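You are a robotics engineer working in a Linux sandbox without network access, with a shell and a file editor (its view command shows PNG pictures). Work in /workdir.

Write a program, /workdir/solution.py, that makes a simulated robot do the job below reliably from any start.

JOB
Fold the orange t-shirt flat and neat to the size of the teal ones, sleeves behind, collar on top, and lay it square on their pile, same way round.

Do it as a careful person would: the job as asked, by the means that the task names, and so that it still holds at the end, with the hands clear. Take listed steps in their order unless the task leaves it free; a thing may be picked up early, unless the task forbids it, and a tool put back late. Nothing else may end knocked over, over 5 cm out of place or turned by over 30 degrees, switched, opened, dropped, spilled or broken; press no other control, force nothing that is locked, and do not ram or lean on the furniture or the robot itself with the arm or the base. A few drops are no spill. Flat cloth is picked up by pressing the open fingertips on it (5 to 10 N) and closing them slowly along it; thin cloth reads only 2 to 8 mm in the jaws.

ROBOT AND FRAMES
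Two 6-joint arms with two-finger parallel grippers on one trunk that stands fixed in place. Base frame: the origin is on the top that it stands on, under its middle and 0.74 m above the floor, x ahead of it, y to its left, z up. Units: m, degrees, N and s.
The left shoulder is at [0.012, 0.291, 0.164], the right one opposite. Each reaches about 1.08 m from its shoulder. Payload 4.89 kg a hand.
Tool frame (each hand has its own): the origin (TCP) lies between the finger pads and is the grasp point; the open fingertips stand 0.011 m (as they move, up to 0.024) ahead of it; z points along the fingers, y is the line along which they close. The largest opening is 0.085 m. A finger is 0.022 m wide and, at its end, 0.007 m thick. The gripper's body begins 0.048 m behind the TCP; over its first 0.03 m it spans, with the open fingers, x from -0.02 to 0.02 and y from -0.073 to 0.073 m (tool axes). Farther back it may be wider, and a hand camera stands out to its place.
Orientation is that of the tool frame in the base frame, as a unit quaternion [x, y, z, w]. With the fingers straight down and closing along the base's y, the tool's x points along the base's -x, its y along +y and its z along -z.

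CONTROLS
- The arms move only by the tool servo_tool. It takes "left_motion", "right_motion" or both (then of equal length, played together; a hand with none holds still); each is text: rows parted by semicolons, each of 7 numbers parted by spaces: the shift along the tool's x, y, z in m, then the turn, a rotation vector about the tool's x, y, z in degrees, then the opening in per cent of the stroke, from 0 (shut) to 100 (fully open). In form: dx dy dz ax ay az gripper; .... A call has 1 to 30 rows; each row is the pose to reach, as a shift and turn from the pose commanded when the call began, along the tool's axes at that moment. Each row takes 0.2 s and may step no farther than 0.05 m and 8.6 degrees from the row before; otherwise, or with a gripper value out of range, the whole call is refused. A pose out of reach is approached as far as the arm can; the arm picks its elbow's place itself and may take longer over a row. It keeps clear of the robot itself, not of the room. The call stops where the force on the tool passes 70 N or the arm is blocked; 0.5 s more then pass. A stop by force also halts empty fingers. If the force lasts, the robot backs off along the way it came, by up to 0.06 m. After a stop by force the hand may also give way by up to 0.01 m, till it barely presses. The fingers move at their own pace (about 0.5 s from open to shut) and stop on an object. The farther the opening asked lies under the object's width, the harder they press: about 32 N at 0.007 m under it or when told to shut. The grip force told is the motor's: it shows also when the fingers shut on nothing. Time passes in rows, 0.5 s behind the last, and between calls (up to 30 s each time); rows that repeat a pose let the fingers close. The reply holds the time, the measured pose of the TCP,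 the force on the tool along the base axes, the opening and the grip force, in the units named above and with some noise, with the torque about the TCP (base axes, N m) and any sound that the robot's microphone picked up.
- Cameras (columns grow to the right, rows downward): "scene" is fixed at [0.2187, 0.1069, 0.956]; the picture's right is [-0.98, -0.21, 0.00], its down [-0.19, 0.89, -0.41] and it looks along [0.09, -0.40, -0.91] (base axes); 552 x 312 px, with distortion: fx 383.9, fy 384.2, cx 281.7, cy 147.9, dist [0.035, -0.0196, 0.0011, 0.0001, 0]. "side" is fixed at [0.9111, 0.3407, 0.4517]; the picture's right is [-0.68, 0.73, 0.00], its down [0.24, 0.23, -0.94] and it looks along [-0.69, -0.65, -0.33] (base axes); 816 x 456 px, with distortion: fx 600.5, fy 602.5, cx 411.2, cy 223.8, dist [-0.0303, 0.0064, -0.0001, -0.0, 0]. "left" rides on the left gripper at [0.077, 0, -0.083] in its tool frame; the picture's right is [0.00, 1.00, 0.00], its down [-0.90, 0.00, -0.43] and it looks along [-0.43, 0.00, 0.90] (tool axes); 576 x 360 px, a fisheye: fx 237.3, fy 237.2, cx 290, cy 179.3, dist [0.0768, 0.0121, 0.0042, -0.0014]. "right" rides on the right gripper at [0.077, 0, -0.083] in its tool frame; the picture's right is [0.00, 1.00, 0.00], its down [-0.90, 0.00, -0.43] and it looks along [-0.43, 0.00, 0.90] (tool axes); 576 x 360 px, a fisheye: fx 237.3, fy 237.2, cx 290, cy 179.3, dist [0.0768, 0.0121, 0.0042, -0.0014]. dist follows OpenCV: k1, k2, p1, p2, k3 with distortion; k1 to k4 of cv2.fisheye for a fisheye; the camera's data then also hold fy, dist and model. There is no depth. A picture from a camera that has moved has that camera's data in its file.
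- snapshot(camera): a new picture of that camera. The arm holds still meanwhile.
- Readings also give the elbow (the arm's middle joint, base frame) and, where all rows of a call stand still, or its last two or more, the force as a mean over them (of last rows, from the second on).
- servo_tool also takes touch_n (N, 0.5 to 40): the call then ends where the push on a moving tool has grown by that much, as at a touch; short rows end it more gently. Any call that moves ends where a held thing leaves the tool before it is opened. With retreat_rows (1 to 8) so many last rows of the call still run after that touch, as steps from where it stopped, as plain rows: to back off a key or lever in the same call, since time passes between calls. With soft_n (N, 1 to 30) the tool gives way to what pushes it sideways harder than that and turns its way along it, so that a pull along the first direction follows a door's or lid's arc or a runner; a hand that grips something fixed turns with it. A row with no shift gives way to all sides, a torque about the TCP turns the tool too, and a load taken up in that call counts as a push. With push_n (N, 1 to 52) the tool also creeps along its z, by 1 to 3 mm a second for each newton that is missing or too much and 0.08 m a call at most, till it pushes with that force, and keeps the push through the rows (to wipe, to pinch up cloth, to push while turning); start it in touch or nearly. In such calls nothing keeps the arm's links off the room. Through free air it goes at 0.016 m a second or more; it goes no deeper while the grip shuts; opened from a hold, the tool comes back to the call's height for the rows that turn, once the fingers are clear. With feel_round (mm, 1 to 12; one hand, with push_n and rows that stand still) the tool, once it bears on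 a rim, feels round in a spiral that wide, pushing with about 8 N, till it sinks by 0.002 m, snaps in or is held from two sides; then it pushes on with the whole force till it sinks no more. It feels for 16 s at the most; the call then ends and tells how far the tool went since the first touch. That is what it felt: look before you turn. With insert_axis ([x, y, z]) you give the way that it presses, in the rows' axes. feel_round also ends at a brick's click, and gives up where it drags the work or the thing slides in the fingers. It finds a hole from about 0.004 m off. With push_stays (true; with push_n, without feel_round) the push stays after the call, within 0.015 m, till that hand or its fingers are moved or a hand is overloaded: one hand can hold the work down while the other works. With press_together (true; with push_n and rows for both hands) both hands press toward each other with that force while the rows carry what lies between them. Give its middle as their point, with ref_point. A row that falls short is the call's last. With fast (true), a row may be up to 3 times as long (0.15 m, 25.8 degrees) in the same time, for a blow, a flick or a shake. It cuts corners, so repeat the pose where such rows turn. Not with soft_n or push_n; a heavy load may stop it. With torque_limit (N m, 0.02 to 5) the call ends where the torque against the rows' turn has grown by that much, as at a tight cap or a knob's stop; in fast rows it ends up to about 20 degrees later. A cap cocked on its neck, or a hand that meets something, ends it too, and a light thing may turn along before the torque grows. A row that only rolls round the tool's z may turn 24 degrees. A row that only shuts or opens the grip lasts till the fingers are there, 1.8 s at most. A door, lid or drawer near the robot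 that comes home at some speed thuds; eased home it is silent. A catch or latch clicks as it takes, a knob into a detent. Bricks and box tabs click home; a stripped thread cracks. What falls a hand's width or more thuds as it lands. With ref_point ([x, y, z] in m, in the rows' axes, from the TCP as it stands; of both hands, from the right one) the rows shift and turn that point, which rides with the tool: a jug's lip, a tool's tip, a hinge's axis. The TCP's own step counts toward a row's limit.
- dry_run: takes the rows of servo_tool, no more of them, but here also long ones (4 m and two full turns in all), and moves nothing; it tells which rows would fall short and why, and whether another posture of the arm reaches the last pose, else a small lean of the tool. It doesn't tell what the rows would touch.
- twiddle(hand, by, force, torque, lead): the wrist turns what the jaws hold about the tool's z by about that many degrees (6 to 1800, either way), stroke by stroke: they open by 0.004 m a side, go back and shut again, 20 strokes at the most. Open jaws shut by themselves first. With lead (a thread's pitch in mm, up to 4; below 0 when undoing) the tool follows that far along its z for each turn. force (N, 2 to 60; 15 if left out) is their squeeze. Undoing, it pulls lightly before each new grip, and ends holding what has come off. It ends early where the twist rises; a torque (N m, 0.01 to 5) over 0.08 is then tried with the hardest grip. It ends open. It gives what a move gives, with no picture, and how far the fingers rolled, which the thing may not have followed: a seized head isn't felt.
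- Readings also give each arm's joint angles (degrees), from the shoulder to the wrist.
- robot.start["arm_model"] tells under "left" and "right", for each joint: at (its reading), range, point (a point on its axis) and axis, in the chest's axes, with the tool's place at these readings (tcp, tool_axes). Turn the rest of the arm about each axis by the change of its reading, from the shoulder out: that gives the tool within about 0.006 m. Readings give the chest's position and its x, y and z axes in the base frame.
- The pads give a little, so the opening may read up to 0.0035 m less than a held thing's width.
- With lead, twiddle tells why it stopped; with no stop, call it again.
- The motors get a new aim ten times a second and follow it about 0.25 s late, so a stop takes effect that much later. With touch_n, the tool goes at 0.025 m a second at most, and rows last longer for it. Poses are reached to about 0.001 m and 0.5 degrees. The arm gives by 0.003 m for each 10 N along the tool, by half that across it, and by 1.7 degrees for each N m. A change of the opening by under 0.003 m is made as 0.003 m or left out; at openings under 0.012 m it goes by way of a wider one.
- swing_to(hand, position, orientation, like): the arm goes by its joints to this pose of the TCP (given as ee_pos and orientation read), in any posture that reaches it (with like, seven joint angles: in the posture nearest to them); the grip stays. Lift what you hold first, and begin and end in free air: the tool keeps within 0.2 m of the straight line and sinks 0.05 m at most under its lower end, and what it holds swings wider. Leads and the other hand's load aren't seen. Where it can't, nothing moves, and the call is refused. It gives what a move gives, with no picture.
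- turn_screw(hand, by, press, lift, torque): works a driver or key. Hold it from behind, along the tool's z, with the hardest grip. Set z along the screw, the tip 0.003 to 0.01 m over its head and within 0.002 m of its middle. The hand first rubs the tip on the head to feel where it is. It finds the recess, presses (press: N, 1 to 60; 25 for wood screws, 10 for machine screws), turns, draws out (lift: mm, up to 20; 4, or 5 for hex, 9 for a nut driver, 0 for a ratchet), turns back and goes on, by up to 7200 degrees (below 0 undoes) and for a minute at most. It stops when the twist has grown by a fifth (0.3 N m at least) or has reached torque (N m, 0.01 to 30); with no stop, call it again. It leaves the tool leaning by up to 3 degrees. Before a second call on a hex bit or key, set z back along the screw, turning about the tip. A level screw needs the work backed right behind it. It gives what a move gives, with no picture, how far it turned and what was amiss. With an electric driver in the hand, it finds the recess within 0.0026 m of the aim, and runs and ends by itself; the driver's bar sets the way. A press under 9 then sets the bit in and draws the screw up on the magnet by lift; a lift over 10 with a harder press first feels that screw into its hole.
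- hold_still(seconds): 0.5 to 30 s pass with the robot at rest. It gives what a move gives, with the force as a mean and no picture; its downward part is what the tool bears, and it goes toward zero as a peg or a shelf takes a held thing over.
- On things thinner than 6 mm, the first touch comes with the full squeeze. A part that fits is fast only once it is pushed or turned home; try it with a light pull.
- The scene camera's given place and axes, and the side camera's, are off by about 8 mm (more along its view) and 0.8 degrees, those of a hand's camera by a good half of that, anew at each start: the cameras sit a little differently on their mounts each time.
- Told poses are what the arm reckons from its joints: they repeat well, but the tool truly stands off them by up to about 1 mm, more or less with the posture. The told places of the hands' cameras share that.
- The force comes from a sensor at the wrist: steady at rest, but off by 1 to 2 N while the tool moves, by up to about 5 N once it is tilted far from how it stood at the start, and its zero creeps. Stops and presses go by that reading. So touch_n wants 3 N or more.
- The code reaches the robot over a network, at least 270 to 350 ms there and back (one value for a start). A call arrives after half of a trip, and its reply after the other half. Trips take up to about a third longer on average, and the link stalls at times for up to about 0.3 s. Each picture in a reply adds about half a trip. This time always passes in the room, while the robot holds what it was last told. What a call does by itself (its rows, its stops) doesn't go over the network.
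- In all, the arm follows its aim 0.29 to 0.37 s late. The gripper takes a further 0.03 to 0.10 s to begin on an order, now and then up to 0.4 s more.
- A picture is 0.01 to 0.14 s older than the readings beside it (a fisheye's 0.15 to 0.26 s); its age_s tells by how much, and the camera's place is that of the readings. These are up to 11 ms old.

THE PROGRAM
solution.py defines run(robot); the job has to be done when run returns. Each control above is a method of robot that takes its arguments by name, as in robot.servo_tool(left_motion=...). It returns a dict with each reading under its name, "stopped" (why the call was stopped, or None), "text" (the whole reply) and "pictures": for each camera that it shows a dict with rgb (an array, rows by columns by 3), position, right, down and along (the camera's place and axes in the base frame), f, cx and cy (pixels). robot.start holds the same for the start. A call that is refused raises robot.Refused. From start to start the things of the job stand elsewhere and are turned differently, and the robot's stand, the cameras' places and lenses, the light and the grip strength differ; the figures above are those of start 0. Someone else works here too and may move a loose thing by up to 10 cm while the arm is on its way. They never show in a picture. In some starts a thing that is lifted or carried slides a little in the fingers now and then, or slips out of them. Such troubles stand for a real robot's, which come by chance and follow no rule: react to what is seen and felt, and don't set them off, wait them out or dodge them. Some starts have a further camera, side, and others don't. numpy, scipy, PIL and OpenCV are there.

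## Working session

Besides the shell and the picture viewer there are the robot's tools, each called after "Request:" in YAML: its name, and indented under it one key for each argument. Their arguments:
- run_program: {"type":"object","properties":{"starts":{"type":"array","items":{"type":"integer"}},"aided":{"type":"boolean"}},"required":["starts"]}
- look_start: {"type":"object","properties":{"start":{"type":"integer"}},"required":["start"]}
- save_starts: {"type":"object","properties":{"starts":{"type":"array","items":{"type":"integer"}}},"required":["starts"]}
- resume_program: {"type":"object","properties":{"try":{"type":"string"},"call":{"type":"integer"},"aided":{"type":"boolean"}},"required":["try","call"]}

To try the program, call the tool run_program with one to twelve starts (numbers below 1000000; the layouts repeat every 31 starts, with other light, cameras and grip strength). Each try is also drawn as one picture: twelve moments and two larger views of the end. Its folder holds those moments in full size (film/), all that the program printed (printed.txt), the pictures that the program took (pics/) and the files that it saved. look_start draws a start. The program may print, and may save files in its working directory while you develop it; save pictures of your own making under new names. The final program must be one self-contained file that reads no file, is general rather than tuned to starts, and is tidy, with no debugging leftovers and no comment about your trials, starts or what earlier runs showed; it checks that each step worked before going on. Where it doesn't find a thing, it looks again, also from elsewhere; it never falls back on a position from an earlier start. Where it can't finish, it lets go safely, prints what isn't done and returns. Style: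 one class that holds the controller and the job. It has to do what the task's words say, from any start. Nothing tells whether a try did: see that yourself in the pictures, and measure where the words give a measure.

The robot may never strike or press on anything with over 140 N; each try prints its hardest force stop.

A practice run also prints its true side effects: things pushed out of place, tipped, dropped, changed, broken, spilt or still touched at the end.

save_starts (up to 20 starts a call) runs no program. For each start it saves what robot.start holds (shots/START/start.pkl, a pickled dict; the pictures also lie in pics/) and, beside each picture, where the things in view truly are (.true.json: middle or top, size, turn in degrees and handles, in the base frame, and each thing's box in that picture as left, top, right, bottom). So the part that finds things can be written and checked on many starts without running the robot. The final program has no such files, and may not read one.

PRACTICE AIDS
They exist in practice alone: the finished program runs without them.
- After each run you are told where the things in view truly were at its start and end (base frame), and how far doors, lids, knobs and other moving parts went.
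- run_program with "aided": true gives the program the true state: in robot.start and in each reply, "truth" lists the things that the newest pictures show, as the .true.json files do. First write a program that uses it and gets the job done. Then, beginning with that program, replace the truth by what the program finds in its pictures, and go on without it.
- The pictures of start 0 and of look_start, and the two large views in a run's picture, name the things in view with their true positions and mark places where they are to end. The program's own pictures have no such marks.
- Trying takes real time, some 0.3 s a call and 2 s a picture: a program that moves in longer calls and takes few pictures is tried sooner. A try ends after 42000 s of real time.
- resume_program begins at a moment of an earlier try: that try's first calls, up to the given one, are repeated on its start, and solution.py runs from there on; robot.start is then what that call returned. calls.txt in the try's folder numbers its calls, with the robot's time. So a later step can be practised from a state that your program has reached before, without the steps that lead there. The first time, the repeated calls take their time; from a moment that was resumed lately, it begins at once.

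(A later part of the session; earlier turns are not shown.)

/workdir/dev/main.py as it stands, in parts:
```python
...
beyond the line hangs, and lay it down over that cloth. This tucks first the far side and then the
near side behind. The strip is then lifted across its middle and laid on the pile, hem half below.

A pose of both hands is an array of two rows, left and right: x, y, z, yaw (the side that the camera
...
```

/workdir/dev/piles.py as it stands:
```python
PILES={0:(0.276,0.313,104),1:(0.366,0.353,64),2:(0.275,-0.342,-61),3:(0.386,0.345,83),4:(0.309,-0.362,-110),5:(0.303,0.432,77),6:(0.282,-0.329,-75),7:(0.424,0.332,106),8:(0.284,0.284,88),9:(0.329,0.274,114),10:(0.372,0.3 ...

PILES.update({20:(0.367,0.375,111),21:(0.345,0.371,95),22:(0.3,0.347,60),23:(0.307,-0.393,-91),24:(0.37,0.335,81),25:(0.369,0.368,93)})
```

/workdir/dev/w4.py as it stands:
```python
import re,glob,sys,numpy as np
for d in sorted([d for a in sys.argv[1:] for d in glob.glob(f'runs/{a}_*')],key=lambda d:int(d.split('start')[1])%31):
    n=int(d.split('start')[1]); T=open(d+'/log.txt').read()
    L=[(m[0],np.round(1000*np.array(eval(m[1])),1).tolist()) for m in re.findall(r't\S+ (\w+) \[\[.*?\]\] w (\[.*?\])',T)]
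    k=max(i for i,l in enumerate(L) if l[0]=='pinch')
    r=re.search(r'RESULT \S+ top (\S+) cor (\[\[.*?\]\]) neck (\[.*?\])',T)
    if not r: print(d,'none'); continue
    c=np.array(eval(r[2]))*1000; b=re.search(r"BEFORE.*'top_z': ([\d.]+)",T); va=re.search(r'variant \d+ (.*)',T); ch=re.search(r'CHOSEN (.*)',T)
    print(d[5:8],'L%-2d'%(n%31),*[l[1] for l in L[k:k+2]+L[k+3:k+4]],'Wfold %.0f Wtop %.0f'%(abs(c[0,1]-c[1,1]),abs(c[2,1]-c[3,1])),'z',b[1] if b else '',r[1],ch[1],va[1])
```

Request:
run_program:
  starts: [22,310000,310019,310002,310004,310014,310015,310022]
  aided: true

```text
start 22: the program ran to its end; ended at 184 s after 84 calls; force stops 0; side effects: none; picture: runs/041_start22/film.png
truly, at the start (base frame, m): orange t-shirt middle [0.297, -0.129, 0.002], its own corners (two of the hem, then the upper outer ends) [[0.507, 0.063, 0.002], [0.182, 0.132, 0.002], [0.026, -0.189, 0.003], [0.52, -0.293, 0.003]], the middle of its top edge [0.255, -0.328, 0.002], 100% lying open
truly, at the end (base frame, m): orange t-shirt middle [0.31, 0.342, 0.054], its own corners (two of the hem, then the upper outer ends) [[0.222, 0.384, 0.051], [0.271, 0.413, 0.05], [0.237, 0.328, 0.056], [0.273, 0.364, 0.046]], the middle of its top edge [0.215, 0.4, 0.045], 28% lying open; folded teal t-shirt middle [0.3, 0.347, 0.031], turned 60.0 degrees; folded teal t-shirt middle [0.307, 0.349, 0.01], turned 57.0 degrees
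The shirt lies folded on the pile.

start 310000: the program ran to its end; ended at 170 s after 80 calls; force stops 0; side effects: none; picture: runs/041_start310000/film.png
truly, at the start (base frame, m): orange t-shirt middle [0.293, -0.129, 0.002], its own corners (two of the hem, then the upper outer ends) [[0.388, 0.14, 0.002], [0.068, 0.047, 0.002], [0.083, -0.309, 0.003], [0.567, -0.168, 0.003]], the middle of its top edge [0.349, -0.324, 0.002], 100% lying open
truly, at the end (base frame, m): orange t-shirt middle [0.294, 0.313, 0.055], its own corners (two of the hem, then the upper outer ends) [[0.223, 0.271, 0.044], [0.207, 0.343, 0.046], [0.247, 0.252, 0.063], [0.24, 0.309, 0.048]], the middle of its top edge [0.187, 0.279, 0.043], 27% lying open; folded teal t-shirt middle [0.276, 0.313, 0.031], turned 104.0 degrees; folded teal t-shirt middle [0.274, 0.315, 0.01], turned 101.0 degrees
The shirt lies folded on the pile.

start 310019: the program ran to its end; ended at 187 s after 83 calls; force stops 0; side effects: none; picture: runs/041_start310019/film.png
truly, at the start (base frame, m): orange t-shirt middle [0.234, -0.113, 0.002], its own corners (two of the hem, then the upper outer ends) [[0.414, 0.108, 0.002], [0.082, 0.128, 0.002], [-0.025, -0.212, 0.003], [0.478, -0.243, 0.003]], the middle of its top edge [0.221, -0.315, 0.002], 100% lying open
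truly, at the end (base frame, m): orange t-shirt middle [0.289, 0.321, 0.054], its own corners (two of the hem, then the upper outer ends) [[0.241, 0.302, 0.054], [0.224, 0.356, 0.047], [0.227, 0.283, 0.06], [0.231, 0.315, 0.043]], the middle of its top edge [0.18, 0.326, 0.043], 28% lying open; folded teal t-shirt middle [0.27, 0.324, 0.031], turned 91.0 degrees; folded teal t-shirt middle [0.27, 0.333, 0.01], turned 88.0 degrees
The shirt lies folded on the pile.

start 310002: the program ran to its end; ended at 174 s after 83 calls; force stops 0; side effects: none; picture: runs/041_start310002/film.png
truly, at the start (base frame, m): orange t-shirt middle [0.271, 0.061, 0.002], its own corners (two of the hem, then the upper outer ends) [[0.094, -0.162, 0.002], [0.427, -0.178, 0.002], [0.529, 0.164, 0.003], [0.025, 0.186, 0.002]], the middle of its top edge [0.281, 0.264, 0.002], 100% lying open; folded teal t-shirt middle [0.275, -0.342, 0.031], turned -61.0 degrees; folded teal t-shirt middle [0.278, -0.353, 0.01], turned -64.0 degrees
truly, at the end (base frame, m): orange t-shirt middle [0.263, -0.35, 0.054], its own corners (two of the hem, then the upper outer ends) [[0.333, -0.276, 0.047], [0.36, -0.331, 0.046], [0.277, -0.294, 0.051], [0.313, -0.358, 0.057]], the middle of its top edge [0.362, -0.289, 0.043], 28% lying open; folded teal t-shirt middle [0.278, -0.345, 0.031], turned -61.0 degrees; folded teal t-shirt middle [0.28, -0.357, 0.01], turned -64.0 degrees
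The shirt lies folded on the pile.

start 310004: the program ran to its end; ended at 169 s after 83 calls; force stops 0; side effects: none; picture: runs/041_start310004/film.png
truly, at the start (base frame, m): orange t-shirt middle [0.307, 0.047, 0.002], its own corners (two of the hem, then the upper outer ends) [[0.147, -0.189, 0.002], [0.48, -0.18, 0.002], [0.556, 0.169, 0.003], [0.051, 0.155, 0.003]], the middle of its top edge [0.301, 0.25, 0.002], 100% lying open; folded teal t-shirt middle [0.309, -0.362, 0.031], turned -110.0 degrees; folded teal t-shirt middle [0.304, -0.366, 0.01], turned -113.0 degrees
truly, at the end (base frame, m): orange t-shirt middle [0.298, -0.354, 0.053], its own corners (two of the hem, then the upper outer ends) [[0.386, -0.368, 0.046], [0.372, -0.415, 0.05], [0.34, -0.358, 0.055], [0.314, -0.421, 0.057]], the middle of its top edge [0.406, -0.4, 0.043], 28% lying open; folded teal t-shirt middle [0.309, -0.362, 0.031], turned -110.0 degrees; folded teal t-shirt middle [0.304, -0.366, 0.01], turned -113.0 degrees
The shirt lies folded on the pile.

start 310014: the program ran to its end; ended at 188 s after 84 calls; force stops 0; side effects: none; picture: runs/041_start310014/film.png
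truly, at the start (base frame, m): orange t-shirt middle [0.319, -0.108, 0.002], its own corners (two of the hem, then the upper outer ends) [[0.499, 0.113, 0.002], [0.166, 0.133, 0.002], [0.06, -0.208, 0.003], [0.564, -0.237, 0.003]], the middle of its top edge [0.307, -0.311, 0.002], 100% lying open
truly, at the end (base frame, m): orange t-shirt middle [0.298, 0.306, 0.054], its own corners (two of the hem, then the upper outer ends) [[0.2, 0.326, 0.043], [0.258, 0.366, 0.049], [0.23, 0.299, 0.065], [0.285, 0.348, 0.059]], the middle of its top edge [0.198, 0.354, 0.043], 28% lying open; folded teal t-shirt middle [0.29, 0.316, 0.031], turned 62.0 degrees; folded teal t-shirt middle [0.296, 0.318, 0.01], turned 59.0 degrees
The shirt lies folded on the pile.

start 310015: the program ran to its end; ended at 182 s after 83 calls; force stops 0; side effects: none; picture: runs/041_start310015/film.png
truly, at the start (base frame, m): orange t-shirt middle [0.317, -0.014, 0.002], its own corners (two of the hem, then the upper outer ends) [[0.513, 0.193, 0.002], [0.183, 0.237, 0.002], [0.052, -0.094, 0.003], [0.552, -0.161, 0.003]], the middle of its top edge [0.29, -0.215, 0.002], 100% lying open; folded teal t-shirt middle [0.305, 0.378, 0.031], turned 108.0 degrees
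truly, at the end (base frame, m): orange t-shirt middle [0.319, 0.381, 0.055], its own corners (two of the hem, then the upper outer ends) [[0.269, 0.34, 0.043], [0.258, 0.39, 0.055], [0.287, 0.319, 0.072], [0.273, 0.418, 0.061]], the middle of its top edge [0.217, 0.352, 0.045], 27% lying open; folded teal t-shirt middle [0.305, 0.378, 0.031], turned 108.0 degrees; folded teal t-shirt middle [0.303, 0.383, 0.01], turned 106.0 degrees
The shirt lies folded on the pile.

start 310022: the program ran to its end; ended at 190 s after 84 calls; force stops 0; side effects: none; picture: runs/041_start310022/film.png
truly, at the start (base frame, m): orange t-shirt middle [0.297, -0.129, 0.002], its own corners (two of the hem, then the upper outer ends) [[0.507, 0.063, 0.002], [0.182, 0.132, 0.002], [0.026, -0.189, 0.003], [0.52, -0.293, 0.003]], the middle of its top edge [0.255, -0.327, 0.002], 100% lying open
truly, at the end (base frame, m): orange t-shirt middle [0.304, 0.344, 0.053], its own corners (two of the hem, then the upper outer ends) [[0.237, 0.373, 0.051], [0.261, 0.417, 0.051], [0.236, 0.341, 0.063], [0.269, 0.364, 0.053]], the middle of its top edge [0.206, 0.404, 0.043], 29% lying open; folded teal t-shirt middle [0.3, 0.347, 0.031], turned 60.0 degrees; folded teal t-shirt middle [0.307, 0.349, 0.01], turned 57.0 degrees
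The shirt lies folded on the pile.
```

```bash
cd /workdir; cp dev/main.py solution.py; python3 dev/meas.py 041; grep -c TROUBLE runs/041*/log.txt | tr '\n' ' '; for d in runs/041*; do echo $d $(grep PAT $d/log.txt | awk '{printf "%d ", $4*1000}'); done
```

```text
    22 L22 u -110 114 v  -94 100 size 223x194 an -1 W 169 182 189 fill 87 z77 neck 100 -3 45 45 
310000 L0  u -117 110 v  -93  91 size 226x184 an  2 W 164 176 180 fill 86 z78 neck 95 11 44 45 
310002 L2  u -134 111 v -100  95 size 244x194 an  1 W 187 191 191 fill 88 z75 neck 101 8 0 50 
310004 L4  u -110 124 v  -88  96 size 233x184 an -1 W 174 178 183 fill 91 z75 neck 104 -3 0 25 
310014 L14 u -116 114 v -102  96 size 230x196 an -1 W 182 195 193 fill 87 z74 neck 99 10 45 45 
310015 L15 u -111 114 v  -96  94 size 226x189 an -2 W 171 183 186 fill 87 z80 neck 92 -2 44 40 
310019 L19 u -123  93 v  -97  94 size 216x191 an  0 W 174 184 188 fill 88 z74 neck 90 -4 44 45 
310022 L22 u -110 132 v -104 104 size 242x208 an  0 W 177 192 203 fill 88 z73 neck 110 -2 45 45 
mean [-116.  114.  -97.   96.  230.  193.   -0.  175.  185.  189.   88.]
runs/041_start22/log.txt:0 runs/041_start310000/log.txt:0 runs/041_start310002/log.txt:0 runs/041_start310004/log.txt:0 runs/041_start310014/log.txt:0 runs/041_start310015/log.txt:0 runs/041_start310019/log.txt:0 runs/041_start310022/log.txt:0 runs/041_start22 4 -5 0 0 -7 0 0 -1 0
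runs/041_start310000 3 -5 0 2 -10 0 1 -6 0
runs/041_start310002 1 -6 0 3 -10 0 4 -9 0
runs/041_start310004 1 -5 0 5 -11 0 7 -13 0
runs/041_start310014 0 -4 0 0 -1 0 0 0 0
runs/041_start310015 3 -5 0 0 -4 0 0 -3 0
runs/041_start310019 2 -4 0 0 -3 0 0 0 0
runs/041_start310022 4 -6 0 0 -7 0 0 -1 0
```

View /workdir/dev/a.png

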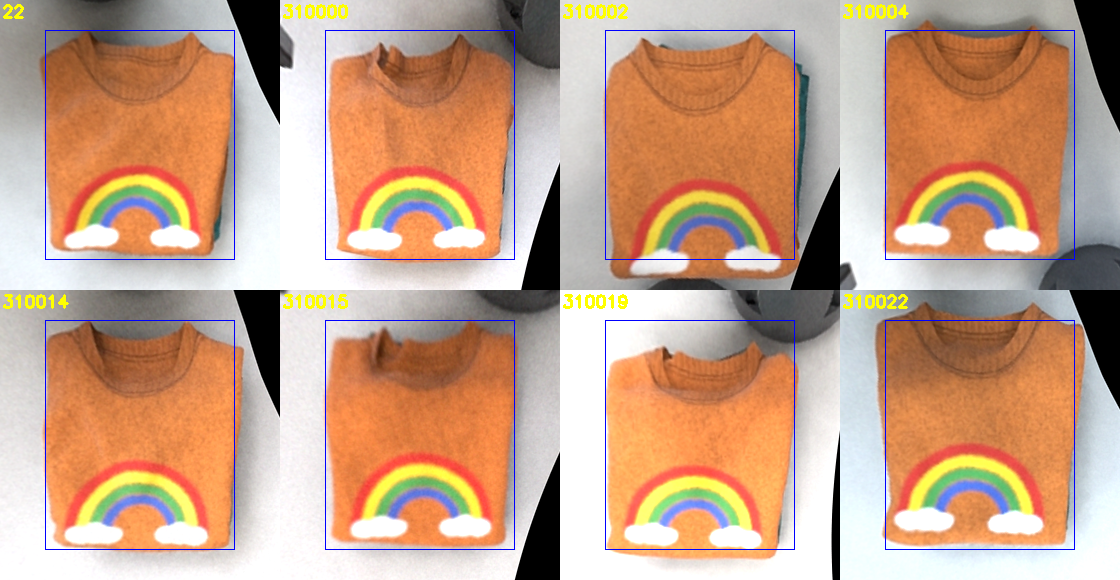

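```bash
cd /workdir && python3 dev/meas.py 041 -3 | cut -c1-75
```

```text
    22 L22 u -111 112 v  -86 105 size 221x192 an -1 W 160 181 188 fill 86 z
310000 L0  u -114 102 v  -92  89 size 215x182 an  1 W 163 173 172 fill 88 z
310002 L2  u -135 109 v  -98  99 size 245x196 an -0 W 187 189 193 fill 88 z
310004 L4  u -112 119 v  -82  96 size 228x178 an -1 W 169 173 176 fill 91 z
310014 L14 u -114 113 v -106  94 size 229x198 an -1 W 182 194 196 fill 88 z
310015 L15 u -110 114 v  -92  98 size 224x190 an  0 W 170 183 186 fill 87 z
310019 L19 u -123  93 v  -97  95 size 216x192 an -2 W 174 186 189 fill 87 z
310022 L22 u -112 128 v  -97 110 size 239x208 an  0 W 176 194 205 fill 88 z
mean [-116.  111.  -94.   98.  227.  192.   -1.  173.  184.  188.   88.]
```

View /workdir/dev/a.png

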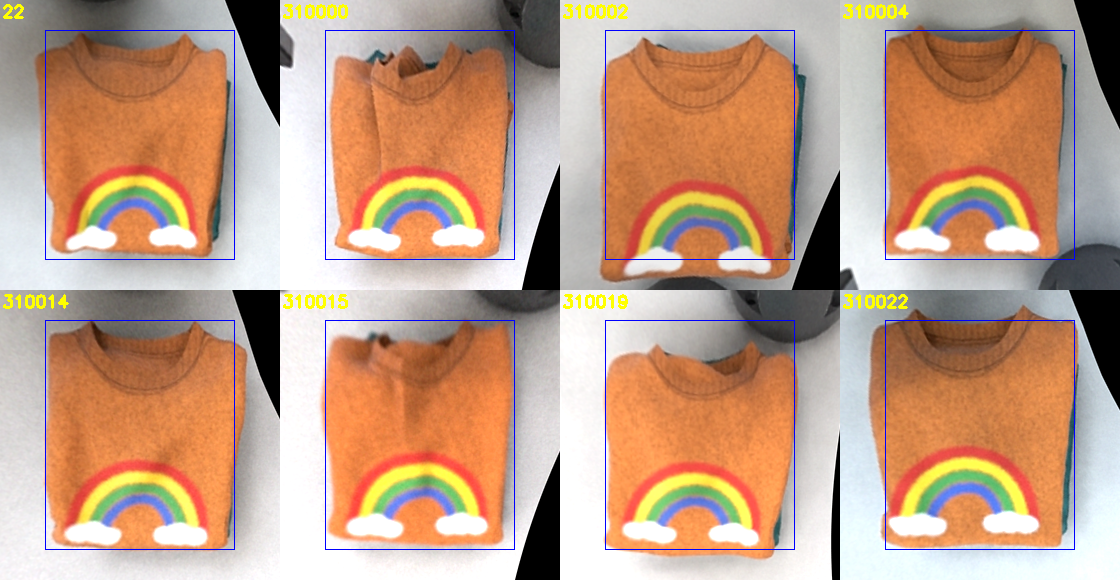

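```bash
cd /workdir && python3 dev/bias.py 041 2>/dev/null | head -9; python3 dev/w4.py 041; grep -h OVERH runs/041*/log.txt | tr '\n' ' '; grep -E "SHIRT strip|lay_on_pile|carry|pinch|PILEFIT|RESULT" runs/041_start310002/log.txt | tail -14 | cut -c1-235; grep TRUE runs/041_start310002/log.txt | tail -1 | cut -c1-600
```

```text
L run eu ev eang len fold shoulder neck_u neck_v mid_v first last
[[   0   41   -2    0    0  223 -111   87   95   11    0   44   45]
 [   2   41    0    1   -1  223 -114   91  101    8    6    0   50]
 [   4   41    0    1    0  222 -108  103  104   -3    0    0   25]
 [  14   41   -1    0   -1  222 -109   91   99   10    0   45   45]
 [  15   41   -1   -1    0  221 -110   90   92   -2   -4   44   40]
 [  19   41   -3    0    0  224 -114   86   90   -4   -1   44   45]
 [  22   41    2    0   -1  224 -110  101  110   -2   -4   45   45]
 [  22   41   -1    1   -1  222 -115   89  100   -3   -1   45   45]]
041 L0  [10.5, 8.0] [10.5, 8.0] [8.4, 6.6] Wfold 170 Wtop 187 z 0.089 0.078 44 45 {}
041 L2  [6.9, 7.5] [6.3, 7.5] [6.0, 7.2] Wfold 165 Wtop 179 z 0.085 0.075 0 50 {}
041 L4  [8.4, 7.3] [8.4, 7.3] [7.3, 6.7] Wfold 173 Wtop 178 z 0.082 0.075 0 25 {}
041 L14 [8.1, 6.3] [7.0, 5.9] [6.7, 5.2] Wfold 171 Wtop 195 z 0.082 0.074 45 45 {}
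041 L15 [7.1, 6.7] [7.1, 6.7] [6.7, 6.3] Wfold 173 Wtop 180 z 0.087 0.08 44 40 {}
041 L19 [7.5, 6.4] [7.2, 6.1] [6.7, 5.5] Wfold 177 Wtop 202 z 0.082 0.074 44 45 {}
041 L22 [7.2, 6.7] [7.2, 6.5] [6.7, 5.3] Wfold 169 Wtop 197 z 0.081 0.073 45 45 {}
041 L22 [7.6, 7.2] [7.2, 6.8] [6.8, 6.4] Wfold 160 Wtop 200 z 0.082 0.077 45 45 {}
OVERHANG [-5.  5.  2.  6.] OVERHANG [-6.  9.  5.  0.] OVERHANG [-2.  6. -2. -1.] OVERHANG [6. 6. 2. 2.] OVERHANG [-3.  3.  7.  2.] OVERHANG [-10.   4.   4.   3.] OVERHANG [-16.   9.   5.   4.] OVERHANG [2. 1. 1. 7.] SHIRT strip {'x': 0.393, 'y': 0.279, 'angle': 91.678, 'scale': 1.0, 'plus_hem': 0.1, 'plus_top': 0.097, 'minus_hem': 0.07, 'minus_top': 0.074, 'length': 0.447, 'z': 0.008} neck [0.394 0.265]
PILEFIT [ 0.274 -0.341  0.028] 27.9 w0.187 l0.223 {'name': 'folded teal t-shirt', 'centre': [0.275, -0.342, 0.031], 'size': [0.189, 0.229, 0.021], 'yaw': -61.0, 'tilt': 0, 'foot_top_z': [0.021, 0.042]}
  t67.0 lay_on_pile [[0.344, 0.153, 0.207, 181.307, -0.001, 30.38], [0.43, -0.046, 0.205, 1.031, 0.025, -2.749]] w [0.0849, 0.0852] F [[1.1, -0.2, 1.5], [0.1, -0.1, 0.3]] G [0.0, 0.1]
  t68.8 pinch [[0.342, 0.052, 0.115, 181.055, 0.046, 30.017], [0.429, 0.053, 0.116, 1.377, -0.077, -3.094]] w [0.0849, 0.0852] F [[0.7, 0.2, 1.7], [-0.2, 0.1, 0.4]] G [0.0, 0.1]
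SHIRT strip {'x': 0.387, 'y': 0.269, 'angle': 91.9, 'scale': 1.0, 'plus_hem': 0.096, 'plus_top': 0.09, 'minus_hem': 0.073, 'minus_top': 0.079, 'length': 0.447, 'z': 0.008} neck [0.387 0.255]
  t71.7 pinch [[0.344, 0.052, 0.036, 181.196, -0.038, 29.797], [0.43, 0.054, 0.036, 1.38, -0.191, -3.21]] w [0.0561, 0.0552] F [[0.3, -0.3, 1.5], [0.0, 0.3, -0.1]] G [0.1, 0.0]
  t77.2 pinch [[0.35, 0.052, 0.03, 181.498, 0.164, 30.016], [0.431, 0.054, 0.029, 1.492, -0.073, -3.209]] w [0.0069, 0.0075] F [[1.3, 2.1, 12.2], [-0.5, 0.6, 9.0]] G [28.3, 24.3]
  t78.8 pinch [[0.35, 0.052, 0.03, 181.499, 0.163, 29.905], [0.431, 0.055, 0.03, 1.488, 0.042, -3.207]] w [0.0069, 0.0075] F [[0.6, 0.8, 7.0], [0.6, 0.2, 4.8]] G [27.8, 23.7]
  t81.8 carry [[0.344, 0.051, 0.303, 181.271, -0.16, 38.793], [0.436, 0.054, 0.302, 1.383, 0.182, 3.901]] w [0.0063, 0.0075] F [[0.6, -0.8, 0.5], [-0.1, 0.1, -0.3]] G [27.7, 23.6]
  t86.8 carry [[0.343, -0.249, 0.304, 118.066, -0.336, 38.908], [0.386, -0.33, 0.304, -62.414, 0.136, 4.205]] w [0.0063, 0.0072] F [[0.4, 2.1, 0.9], [-0.5, 0.3, -0.7]] G [26.7, 22.7]
  t94.1 lay_on_pile [[0.209, -0.32, 0.11, 119.074, 49.85, 32.414], [0.255, -0.401, 0.11, -60.079, 49.916, -1.199]] w [0.006, 0.0072] F [[0.6, 0.9, -0.3], [-2.3, 2.7, -0.3]] G [25.4, 21.3]
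  t96.3 lay_on_pile [[0.225, -0.277, 0.14, 119.163, 50.524, 32.388], [0.291, -0.379, 0.145, -60.243, 49.748, -1.321]] w [0.024, 0.024] F [[-0.1, 1.7, -1.4], [-1.9, 0.5, -0.4]] G [0.0, 0.0]
  t97.9 lay_on_pile [[0.205, -0.242, 0.21, 119.122, 49.978, 32.471], [0.31, -0.413, 0.215, -59.857, 49.747, -0.859]] w [0.0852, 0.0852] F [[0.1, 2.1, -0.6], [-2.1, 0.9, -0.8]] G [0.0, 0.1]
RESULT 2 top 0.075 cor [[-0.114, 0.079], [-0.104, -0.086], [0.087, 0.098], [0.091, -0.081]] neck [0.101, 0.008] own [[0.082, 0.034], [0.079, -0.028], [0.024, 0.045], [0.024, -0.028]]
TRUE {'name': 'orange t-shirt', 'centre': [0.386, 0.06, 0.008], 'corners': [[0.476, -0.166, 0.011], [0.466, 0.255, 0.009], [0.298, 0.248, 0.014], [0.305, -0.171, 0.014]], 'top_z': 0.027, 'own_corners': [[0.367, -0.172, 0.002], [0.407, -0.167, 0.002], [0.309, 0.168, 0.001], [0.417, 0.174, 0.005]], 'lies_open': 0.5, 'neck': [0.386, 0.259, 0.002]}
```

```bash
cd /workdir && python3 - <<'E'
s=open('dev/main.py').read()
s=s.replace("""near side behind. The strip is then lifted across its middle and laid on the pile, hem half below.
""","""near side behind. The strip is then lifted across its middle, laid on the pile with its hem half
below, and smoothed out.
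""")
open('dev/main.py','w').write(s)
E
cp dev/main.py solution.py; cp dev/main.py dev/main_v30.py; python3 -m pyflakes solution.py 2>&1 | head; awk 'length>115' solution.py; timeout 200 python3 dev/mock2.py 7 | tail -1; python3 -c "print([n%31 for n in (403000,403002,403019,403022,403006,403012,403017)])"
```

```text
python3.13: No module named pyflakes
7 ok t 136 calls 56 snaps 24 cpu 16
[0, 2, 19, 22, 6, 12, 17]
```

Request:
run_program:
  starts: [403000,403002,403019,403022,403006,403012,403017,26,27,28,29,30]

```text
start 403000: the program ran to its end; ended at 178 s after 77 calls; force stops 0; side effects: none; picture: runs/042_start403000/film.png
truly, at the start (base frame, m): orange t-shirt middle [0.293, -0.129, 0.002], its own corners (two of the hem, then the upper outer ends) [[0.388, 0.14, 0.002], [0.068, 0.047, 0.002], [0.083, -0.309, 0.003], [0.567, -0.168, 0.003]], the middle of its top edge [0.349, -0.324, 0.002], 100% lying open; folded teal t-shirt middle [0.276, 0.313, 0.031], turned 104.0 degrees; folded teal t-shirt middle [0.274, 0.315, 0.01], turned 101.0 degrees
truly, at the end (base frame, m): orange t-shirt middle [0.293, 0.317, 0.054], its own corners (two of the hem, then the upper outer ends) [[0.218, 0.283, 0.044], [0.207, 0.364, 0.048], [0.239, 0.267, 0.059], [0.243, 0.324, 0.049]], the middle of its top edge [0.192, 0.274, 0.043], 28% lying open; folded teal t-shirt middle [0.276, 0.313, 0.031], turned 104.0 degrees; folded teal t-shirt middle [0.274, 0.315, 0.01], turned 101.0 degrees
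The shirt lies folded on the pile.

start 403002: the program ran to its end; ended at 175 s after 80 calls; force stops 0; side effects: none; picture: runs/042_start403002/film.png
truly, at the start (base frame, m): orange t-shirt middle [0.271, 0.061, 0.002], its own corners (two of the hem, then the upper outer ends) [[0.094, -0.162, 0.002], [0.427, -0.178, 0.002], [0.529, 0.164, 0.003], [0.025, 0.186, 0.002]], the middle of its top edge [0.281, 0.264, 0.002], 100% lying open; folded teal t-shirt middle [0.275, -0.342, 0.031], turned -61.0 degrees; folded teal t-shirt middle [0.278, -0.353, 0.01], turned -64.0 degrees
truly, at the end (base frame, m): orange t-shirt middle [0.256, -0.346, 0.055], its own corners (two of the hem, then the upper outer ends) [[0.318, -0.282, 0.046], [0.352, -0.333, 0.048], [0.275, -0.325, 0.049], [0.314, -0.358, 0.056]], the middle of its top edge [0.363, -0.299, 0.043], 28% lying open; folded teal t-shirt middle [0.275, -0.342, 0.031], turned -61.0 degrees; folded teal t-shirt middle [0.278, -0.353, 0.01], turned -64.0 degrees
The shirt lies folded on the pile.

start 403019: the program ran to its end; ended at 171 s after 80 calls; force stops 0; side effects: none; picture: runs/042_start403019/film.png
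truly, at the start (base frame, m): orange t-shirt middle [0.234, -0.113, 0.002], its own corners (two of the hem, then the upper outer ends) [[0.414, 0.108, 0.002], [0.082, 0.128, 0.002], [-0.025, -0.212, 0.003], [0.478, -0.243, 0.003]], the middle of its top edge [0.221, -0.315, 0.002], 100% lying open
truly, at the end (base frame, m): orange t-shirt middle [0.286, 0.321, 0.054], its own corners (two of the hem, then the upper outer ends) [[0.216, 0.283, 0.043], [0.216, 0.362, 0.05], [0.227, 0.275, 0.064], [0.246, 0.337, 0.048]], the middle of its top edge [0.176, 0.323, 0.043], 28% lying open; folded teal t-shirt middle [0.269, 0.324, 0.031], turned 91.0 degrees; folded teal t-shirt middle [0.27, 0.333, 0.01], turned 88.0 degrees
The shirt lies folded on the pile.

start 403022: the program ran to its end; ended at 171 s after 81 calls; force stops 0; side effects: none; picture: runs/042_start403022/film.png
truly, at the start (base frame, m): orange t-shirt middle [0.297, -0.129, 0.002], its own corners (two of the hem, then the upper outer ends) [[0.507, 0.063, 0.002], [0.182, 0.132, 0.002], [0.026, -0.189, 0.003], [0.52, -0.293, 0.003]], the middle of its top edge [0.255, -0.328, 0.002], 100% lying open
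truly, at the end (base frame, m): orange t-shirt middle [0.306, 0.342, 0.053], its own corners (two of the hem, then the upper outer ends) [[0.212, 0.386, 0.052], [0.259, 0.425, 0.053], [0.249, 0.328, 0.055], [0.273, 0.387, 0.047]], the middle of its top edge [0.212, 0.398, 0.05], 28% lying open; folded teal t-shirt middle [0.3, 0.347, 0.031], turned 60.0 degrees; folded teal t-shirt middle [0.307, 0.349, 0.01], turned 57.0 degrees
The shirt lies folded on the pile.

start 403006: the program ran to its end; ended at 170 s after 80 calls; force stops 0; side effects: none; picture: runs/042_start403006/film.png
truly, at the start (base frame, m): orange t-shirt middle [0.23, 0.081, 0.002], its own corners (two of the hem, then the upper outer ends) [[0.077, -0.16, 0.002], [0.409, -0.14, 0.002], [0.475, 0.21, 0.003], [-0.029, 0.181, 0.003]], the middle of its top edge [0.218, 0.284, 0.002], 100% lying open; folded teal t-shirt middle [0.282, -0.329, 0.031], turned -75.0 degrees; folded teal t-shirt middle [0.284, -0.331, 0.01], turned -78.0 degrees
truly, at the end (base frame, m): orange t-shirt middle [0.264, -0.331, 0.055], its own corners (two of the hem, then the upper outer ends) [[0.344, -0.29, 0.048], [0.354, -0.322, 0.052], [0.281, -0.252, 0.056], [0.315, -0.36, 0.057]], the middle of its top edge [0.38, -0.315, 0.044], 26% lying open; folded teal t-shirt middle [0.282, -0.329, 0.031], turned -75.0 degrees; folded teal t-shirt middle [0.284, -0.331, 0.01], turned -78.0 degrees
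The shirt lies folded on the pile.

start 403012: the program ran to its end; ended at 172 s after 80 calls; force stops 0; side effects: none; picture: runs/042_start403012/film.png
truly, at the start (base frame, m): orange t-shirt middle [0.233, -0.099, 0.002], its own corners (two of the hem, then the upper outer ends) [[0.433, 0.104, 0.002], [0.104, 0.155, 0.002], [-0.034, -0.173, 0.003], [0.465, -0.251, 0.003]], the middle of its top edge [0.202, -0.299, 0.002], 100% lying open; folded teal t-shirt middle [0.356, 0.303, 0.031], turned 80.0 degrees; folded teal t-shirt middle [0.36, 0.316, 0.01], turned 77.0 degrees
truly, at the end (base frame, m): orange t-shirt middle [0.368, 0.3, 0.054], its own corners (two of the hem, then the upper outer ends) [[0.278, 0.307, 0.05], [0.31, 0.338, 0.054], [0.301, 0.266, 0.064], [0.331, 0.314, 0.05]], the middle of its top edge [0.26, 0.316, 0.043], 28% lying open; folded teal t-shirt middle [0.356, 0.303, 0.031], turned 80.0 degrees; folded teal t-shirt middle [0.36, 0.316, 0.01], turned 77.0 degrees
The shirt lies folded on the pile.

start 403017: the program ran to its end; ended at 169 s after 80 calls; force stops 0; side effects: none; picture: runs/042_start403017/film.png
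truly, at the start (base frame, m): orange t-shirt middle [0.236, -0.086, 0.002], its own corners (two of the hem, then the upper outer ends) [[0.439, 0.114, 0.002], [0.111, 0.17, 0.002], [-0.032, -0.157, 0.003], [0.465, -0.241, 0.003]], the middle of its top edge [0.202, -0.286, 0.002], 100% lying open; folded teal t-shirt middle [0.307, 0.355, 0.031], turned 69.0 degrees; folded teal t-shirt middle [0.312, 0.359, 0.01], turned 67.0 degrees
truly, at the end (base frame, m): orange t-shirt middle [0.316, 0.35, 0.052], its own corners (two of the hem, then the upper outer ends) [[0.208, 0.361, 0.046], [0.251, 0.402, 0.053], [0.251, 0.324, 0.057], [0.262, 0.374, 0.05]], the middle of its top edge [0.215, 0.394, 0.043], 28% lying open; folded teal t-shirt middle [0.307, 0.355, 0.031], turned 69.0 degrees; folded teal t-shirt middle [0.312, 0.359, 0.01], turned 67.0 degrees
The shirt lies folded on the pile.

start 26: the program ran to its end; ended at 169 s after 80 calls; force stops 0; side effects: none; picture: runs/042_start26/film.png
truly, at the start (base frame, m): orange t-shirt middle [0.239, -0.083, 0.002], its own corners (two of the hem, then the upper outer ends) [[0.431, 0.128, 0.002], [0.1, 0.166, 0.002], [-0.024, -0.169, 0.003], [0.477, -0.226, 0.003]], the middle of its top edge [0.216, -0.285, 0.002], 100% lying open; folded teal t-shirt middle [0.371, 0.281, 0.031], turned 117.0 degrees; folded teal t-shirt middle [0.368, 0.292, 0.01], turned 114.0 degrees
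truly, at the end (base frame, m): orange t-shirt middle [0.377, 0.289, 0.053], its own corners (two of the hem, then the upper outer ends) [[0.292, 0.225, 0.049], [0.286, 0.254, 0.051], [0.344, 0.24, 0.055], [0.327, 0.32, 0.051]], the middle of its top edge [0.273, 0.248, 0.045], 27% lying open; folded teal t-shirt middle [0.371, 0.282, 0.031], turned 118.0 degrees; folded teal t-shirt middle [0.368, 0.293, 0.01], turned 115.0 degrees
The shirt lies folded on the pile.

start 27: the program ran to its end; ended at 175 s after 80 calls; force stops 0; side effects: none; picture: runs/042_start27/film.png
truly, at the start (base frame, m): orange t-shirt middle [0.294, -0.048, 0.002], its own corners (two of the hem, then the upper outer ends) [[0.461, 0.183, 0.002], [0.128, 0.184, 0.002], [0.042, -0.162, 0.003], [0.546, -0.163, 0.003]], the middle of its top edge [0.294, -0.251, 0.002], 100% lying open; folded teal t-shirt middle [0.438, 0.341, 0.031], turned 83.0 degrees; folded teal t-shirt middle [0.441, 0.356, 0.01], turned 80.0 degrees
truly, at the end (base frame, m): orange t-shirt middle [0.449, 0.339, 0.053], its own corners (two of the hem, then the upper outer ends) [[0.344, 0.327, 0.045], [0.362, 0.387, 0.049], [0.392, 0.299, 0.056], [0.419, 0.375, 0.051]], the middle of its top edge [0.339, 0.35, 0.043], 28% lying open; folded teal t-shirt middle [0.438, 0.342, 0.031], turned 83.0 degrees; folded teal t-shirt middle [0.441, 0.356, 0.01], turned 80.0 degrees
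The shirt lies folded on the pile.

start 28: the program ran to its end; ended at 178 s after 77 calls; force stops 0; side effects: none; picture: runs/042_start28/film.png
truly, at the start (base frame, m): orange t-shirt middle [0.334, -0.13, 0.002], its own corners (two of the hem, then the upper outer ends) [[0.494, 0.106, 0.002], [0.161, 0.097, 0.002], [0.085, -0.252, 0.003], [0.59, -0.237, 0.003]], the middle of its top edge [0.34, -0.333, 0.002], 100% lying open
truly, at the end (base frame, m): orange t-shirt middle [0.292, 0.292, 0.053], its own corners (two of the hem, then the upper outer ends) [[0.226, 0.203, 0.048], [0.204, 0.29, 0.048], [0.263, 0.225, 0.056], [0.23, 0.306, 0.052]], the middle of its top edge [0.192, 0.243, 0.043], 28% lying open; folded teal t-shirt middle [0.275, 0.285, 0.031], turned 119.0 degrees; folded teal t-shirt middle [0.273, 0.296, 0.01], turned 117.0 degrees
The shirt lies folded on the pile.

start 29: the program ran to its end; ended at 166 s after 80 calls; force stops 0; side effects: none; picture: runs/042_start29/film.png
truly, at the start (base frame, m): orange t-shirt middle [0.28, -0.09, 0.002], its own corners (two of the hem, then the upper outer ends) [[0.474, 0.119, 0.002], [0.144, 0.16, 0.002], [0.016, -0.173, 0.003], [0.516, -0.235, 0.003]], the middle of its top edge [0.255, -0.291, 0.002], 100% lying open; folded teal t-shirt middle [0.408, 0.305, 0.031], turned 67.0 degrees; folded teal t-shirt middle [0.414, 0.307, 0.01], turned 65.0 degrees
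truly, at the end (base frame, m): orange t-shirt middle [0.419, 0.296, 0.052], its own corners (two of the hem, then the upper outer ends) [[0.318, 0.313, 0.047], [0.348, 0.357, 0.051], [0.358, 0.259, 0.057], [0.38, 0.31, 0.048]], the middle of its top edge [0.317, 0.345, 0.043], 28% lying open; folded teal t-shirt middle [0.409, 0.305, 0.031], turned 67.0 degrees; folded teal t-shirt middle [0.414, 0.307, 0.01], turned 65.0 degrees
The shirt lies folded on the pile.

start 30: the program ran to its end; ended at 180 s after 80 calls; force stops 0; side effects: none; picture: runs/042_start30/film.png
truly, at the start (base frame, m): orange t-shirt middle [0.256, -0.076, 0.002], its own corners (two of the hem, then the upper outer ends) [[0.427, 0.152, 0.002], [0.094, 0.159, 0.002], [0.001, -0.185, 0.002], [0.506, -0.196, 0.003]], the middle of its top edge [0.252, -0.279, 0.002], 100% lying open; folded teal t-shirt middle [0.393, 0.336, 0.031], turned 116.0 degrees; folded teal t-shirt middle [0.391, 0.347, 0.01], turned 114.0 degrees
truly, at the end (base frame, m): orange t-shirt middle [0.402, 0.34, 0.053], its own corners (two of the hem, then the upper outer ends) [[0.326, 0.264, 0.043], [0.315, 0.341, 0.046], [0.373, 0.273, 0.059], [0.349, 0.34, 0.048]], the middle of its top edge [0.302, 0.286, 0.043], 28% lying open; folded teal t-shirt middle [0.393, 0.336, 0.031], turned 116.0 degrees; folded teal t-shirt middle [0.391, 0.347, 0.01], turned 114.0 degrees
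The shirt lies folded on the pile.
```

```bash
cd /workdir && cat >> dev/piles.py <<'E'
PILES.update({26:(0.371,0.282,118),27:(0.438,0.342,83),28:(0.275,0.285,119),29:(0.409,0.305,67),30:(0.393,0.336,116)})
E
python3 dev/meas.py 042
```

```text
    26 L26 u -112 121 v -113  97 size 230x196 an -5 W 173 182 194 fill 88  
    27 L27 u -106 115 v  -94  93 size 221x187 an  0 W 166 181 187 fill 88  
    28 L28 u -118 100 v  -97  91 size 216x188 an -1 W 164 181 187 fill 88  
    29 L29 u -111 113 v  -89  99 size 224x188 an  0 W 174 178 187 fill 90  
    30 L30 u -111 112 v -103  81 size 222x184 an  1 W 170 183 180 fill 90  
403000 L0  u -118 108 v -104  92 size 226x196 an  0 W 171 186 190 fill 87  
403002 L2  u -120 115 v -102  93 size 234x192 an -2 W 174 184 188 fill 88  
403006 L6  u -123 107 v  -86  90 size 231x175 an -3 W 163 169 172 fill 90  
403012 L12 u -114 119 v -100  97 size 233x197 an  0 W 178 189 195 fill 89  
403017 L17 u -120 112 v  -97  95 size 231x192 an -4 W 178 182 190 fill 88  
403019 L19 u -121 105 v  -95  88 size 226x183 an -1 W 171 178 182 fill 89  
403022 L22 u -103 127 v -104  95 size 224x201 an -5 W 166 185 193 fill 86  
mean [-115.  113.  -99.   93.  227.  190.   -2.  171.  182.  187.   88.]
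```

View /workdir/dev/a.png

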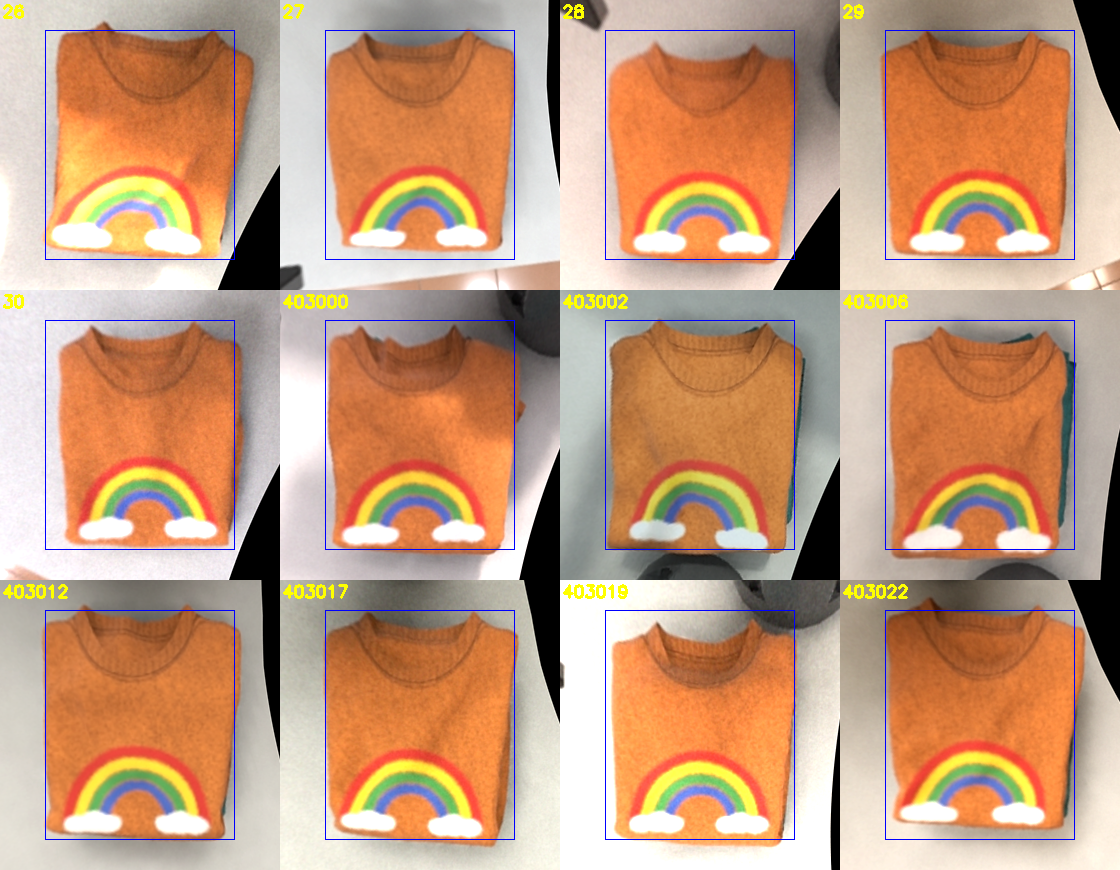

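```bash
cd /workdir && cmp solution.py runs/042_start30/solution.py && echo identical; grep -nE "open\(|truth|pickle|imwrite|savez|sleep|TODO|debug" solution.py; grep -n "print(" solution.py; python3 - <<'E'
import ast,re
src=open('solution.py').read(); t=ast.parse(src)
print([type(n).__name__+':'+n.name for n in t.body if isinstance(n,(ast.ClassDef,ast.FunctionDef))])
names=[n.name for n in ast.walk(t) if isinstance(n,ast.FunctionDef)]+[a.asname or a.name for n in t.body if isinstance(n,(ast.Import,ast.ImportFrom)) for a in n.names]
print('unused:',[n for n in names if len(re.findall(r'\b'+n+r'\b',src))<2])
E
python3 -c "
import cv2; im=cv2.imread('runs/042_start26/film.png'); cv2.imwrite('dev/a.png',im[600:])"
```

```text
identical
893:                print(f'A step failed: {trouble}')
910:            print(f'Not done: the shirt {rest} on the pile, as {trouble}.')
912:            print('The shirt lies folded on the pile.')
['ClassDef:ShirtFolder', 'FunctionDef:run']
unused: ['__init__']
```

View /workdir/dev/a.png

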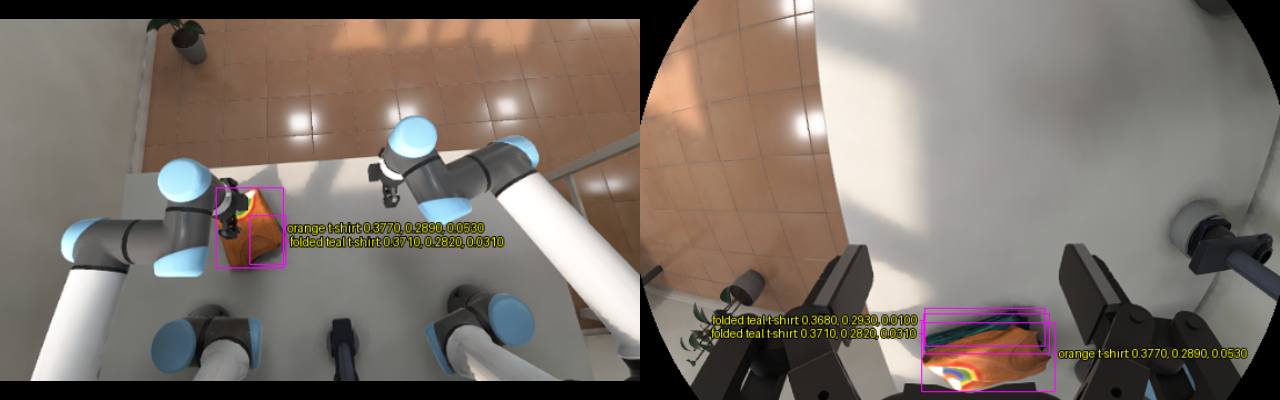

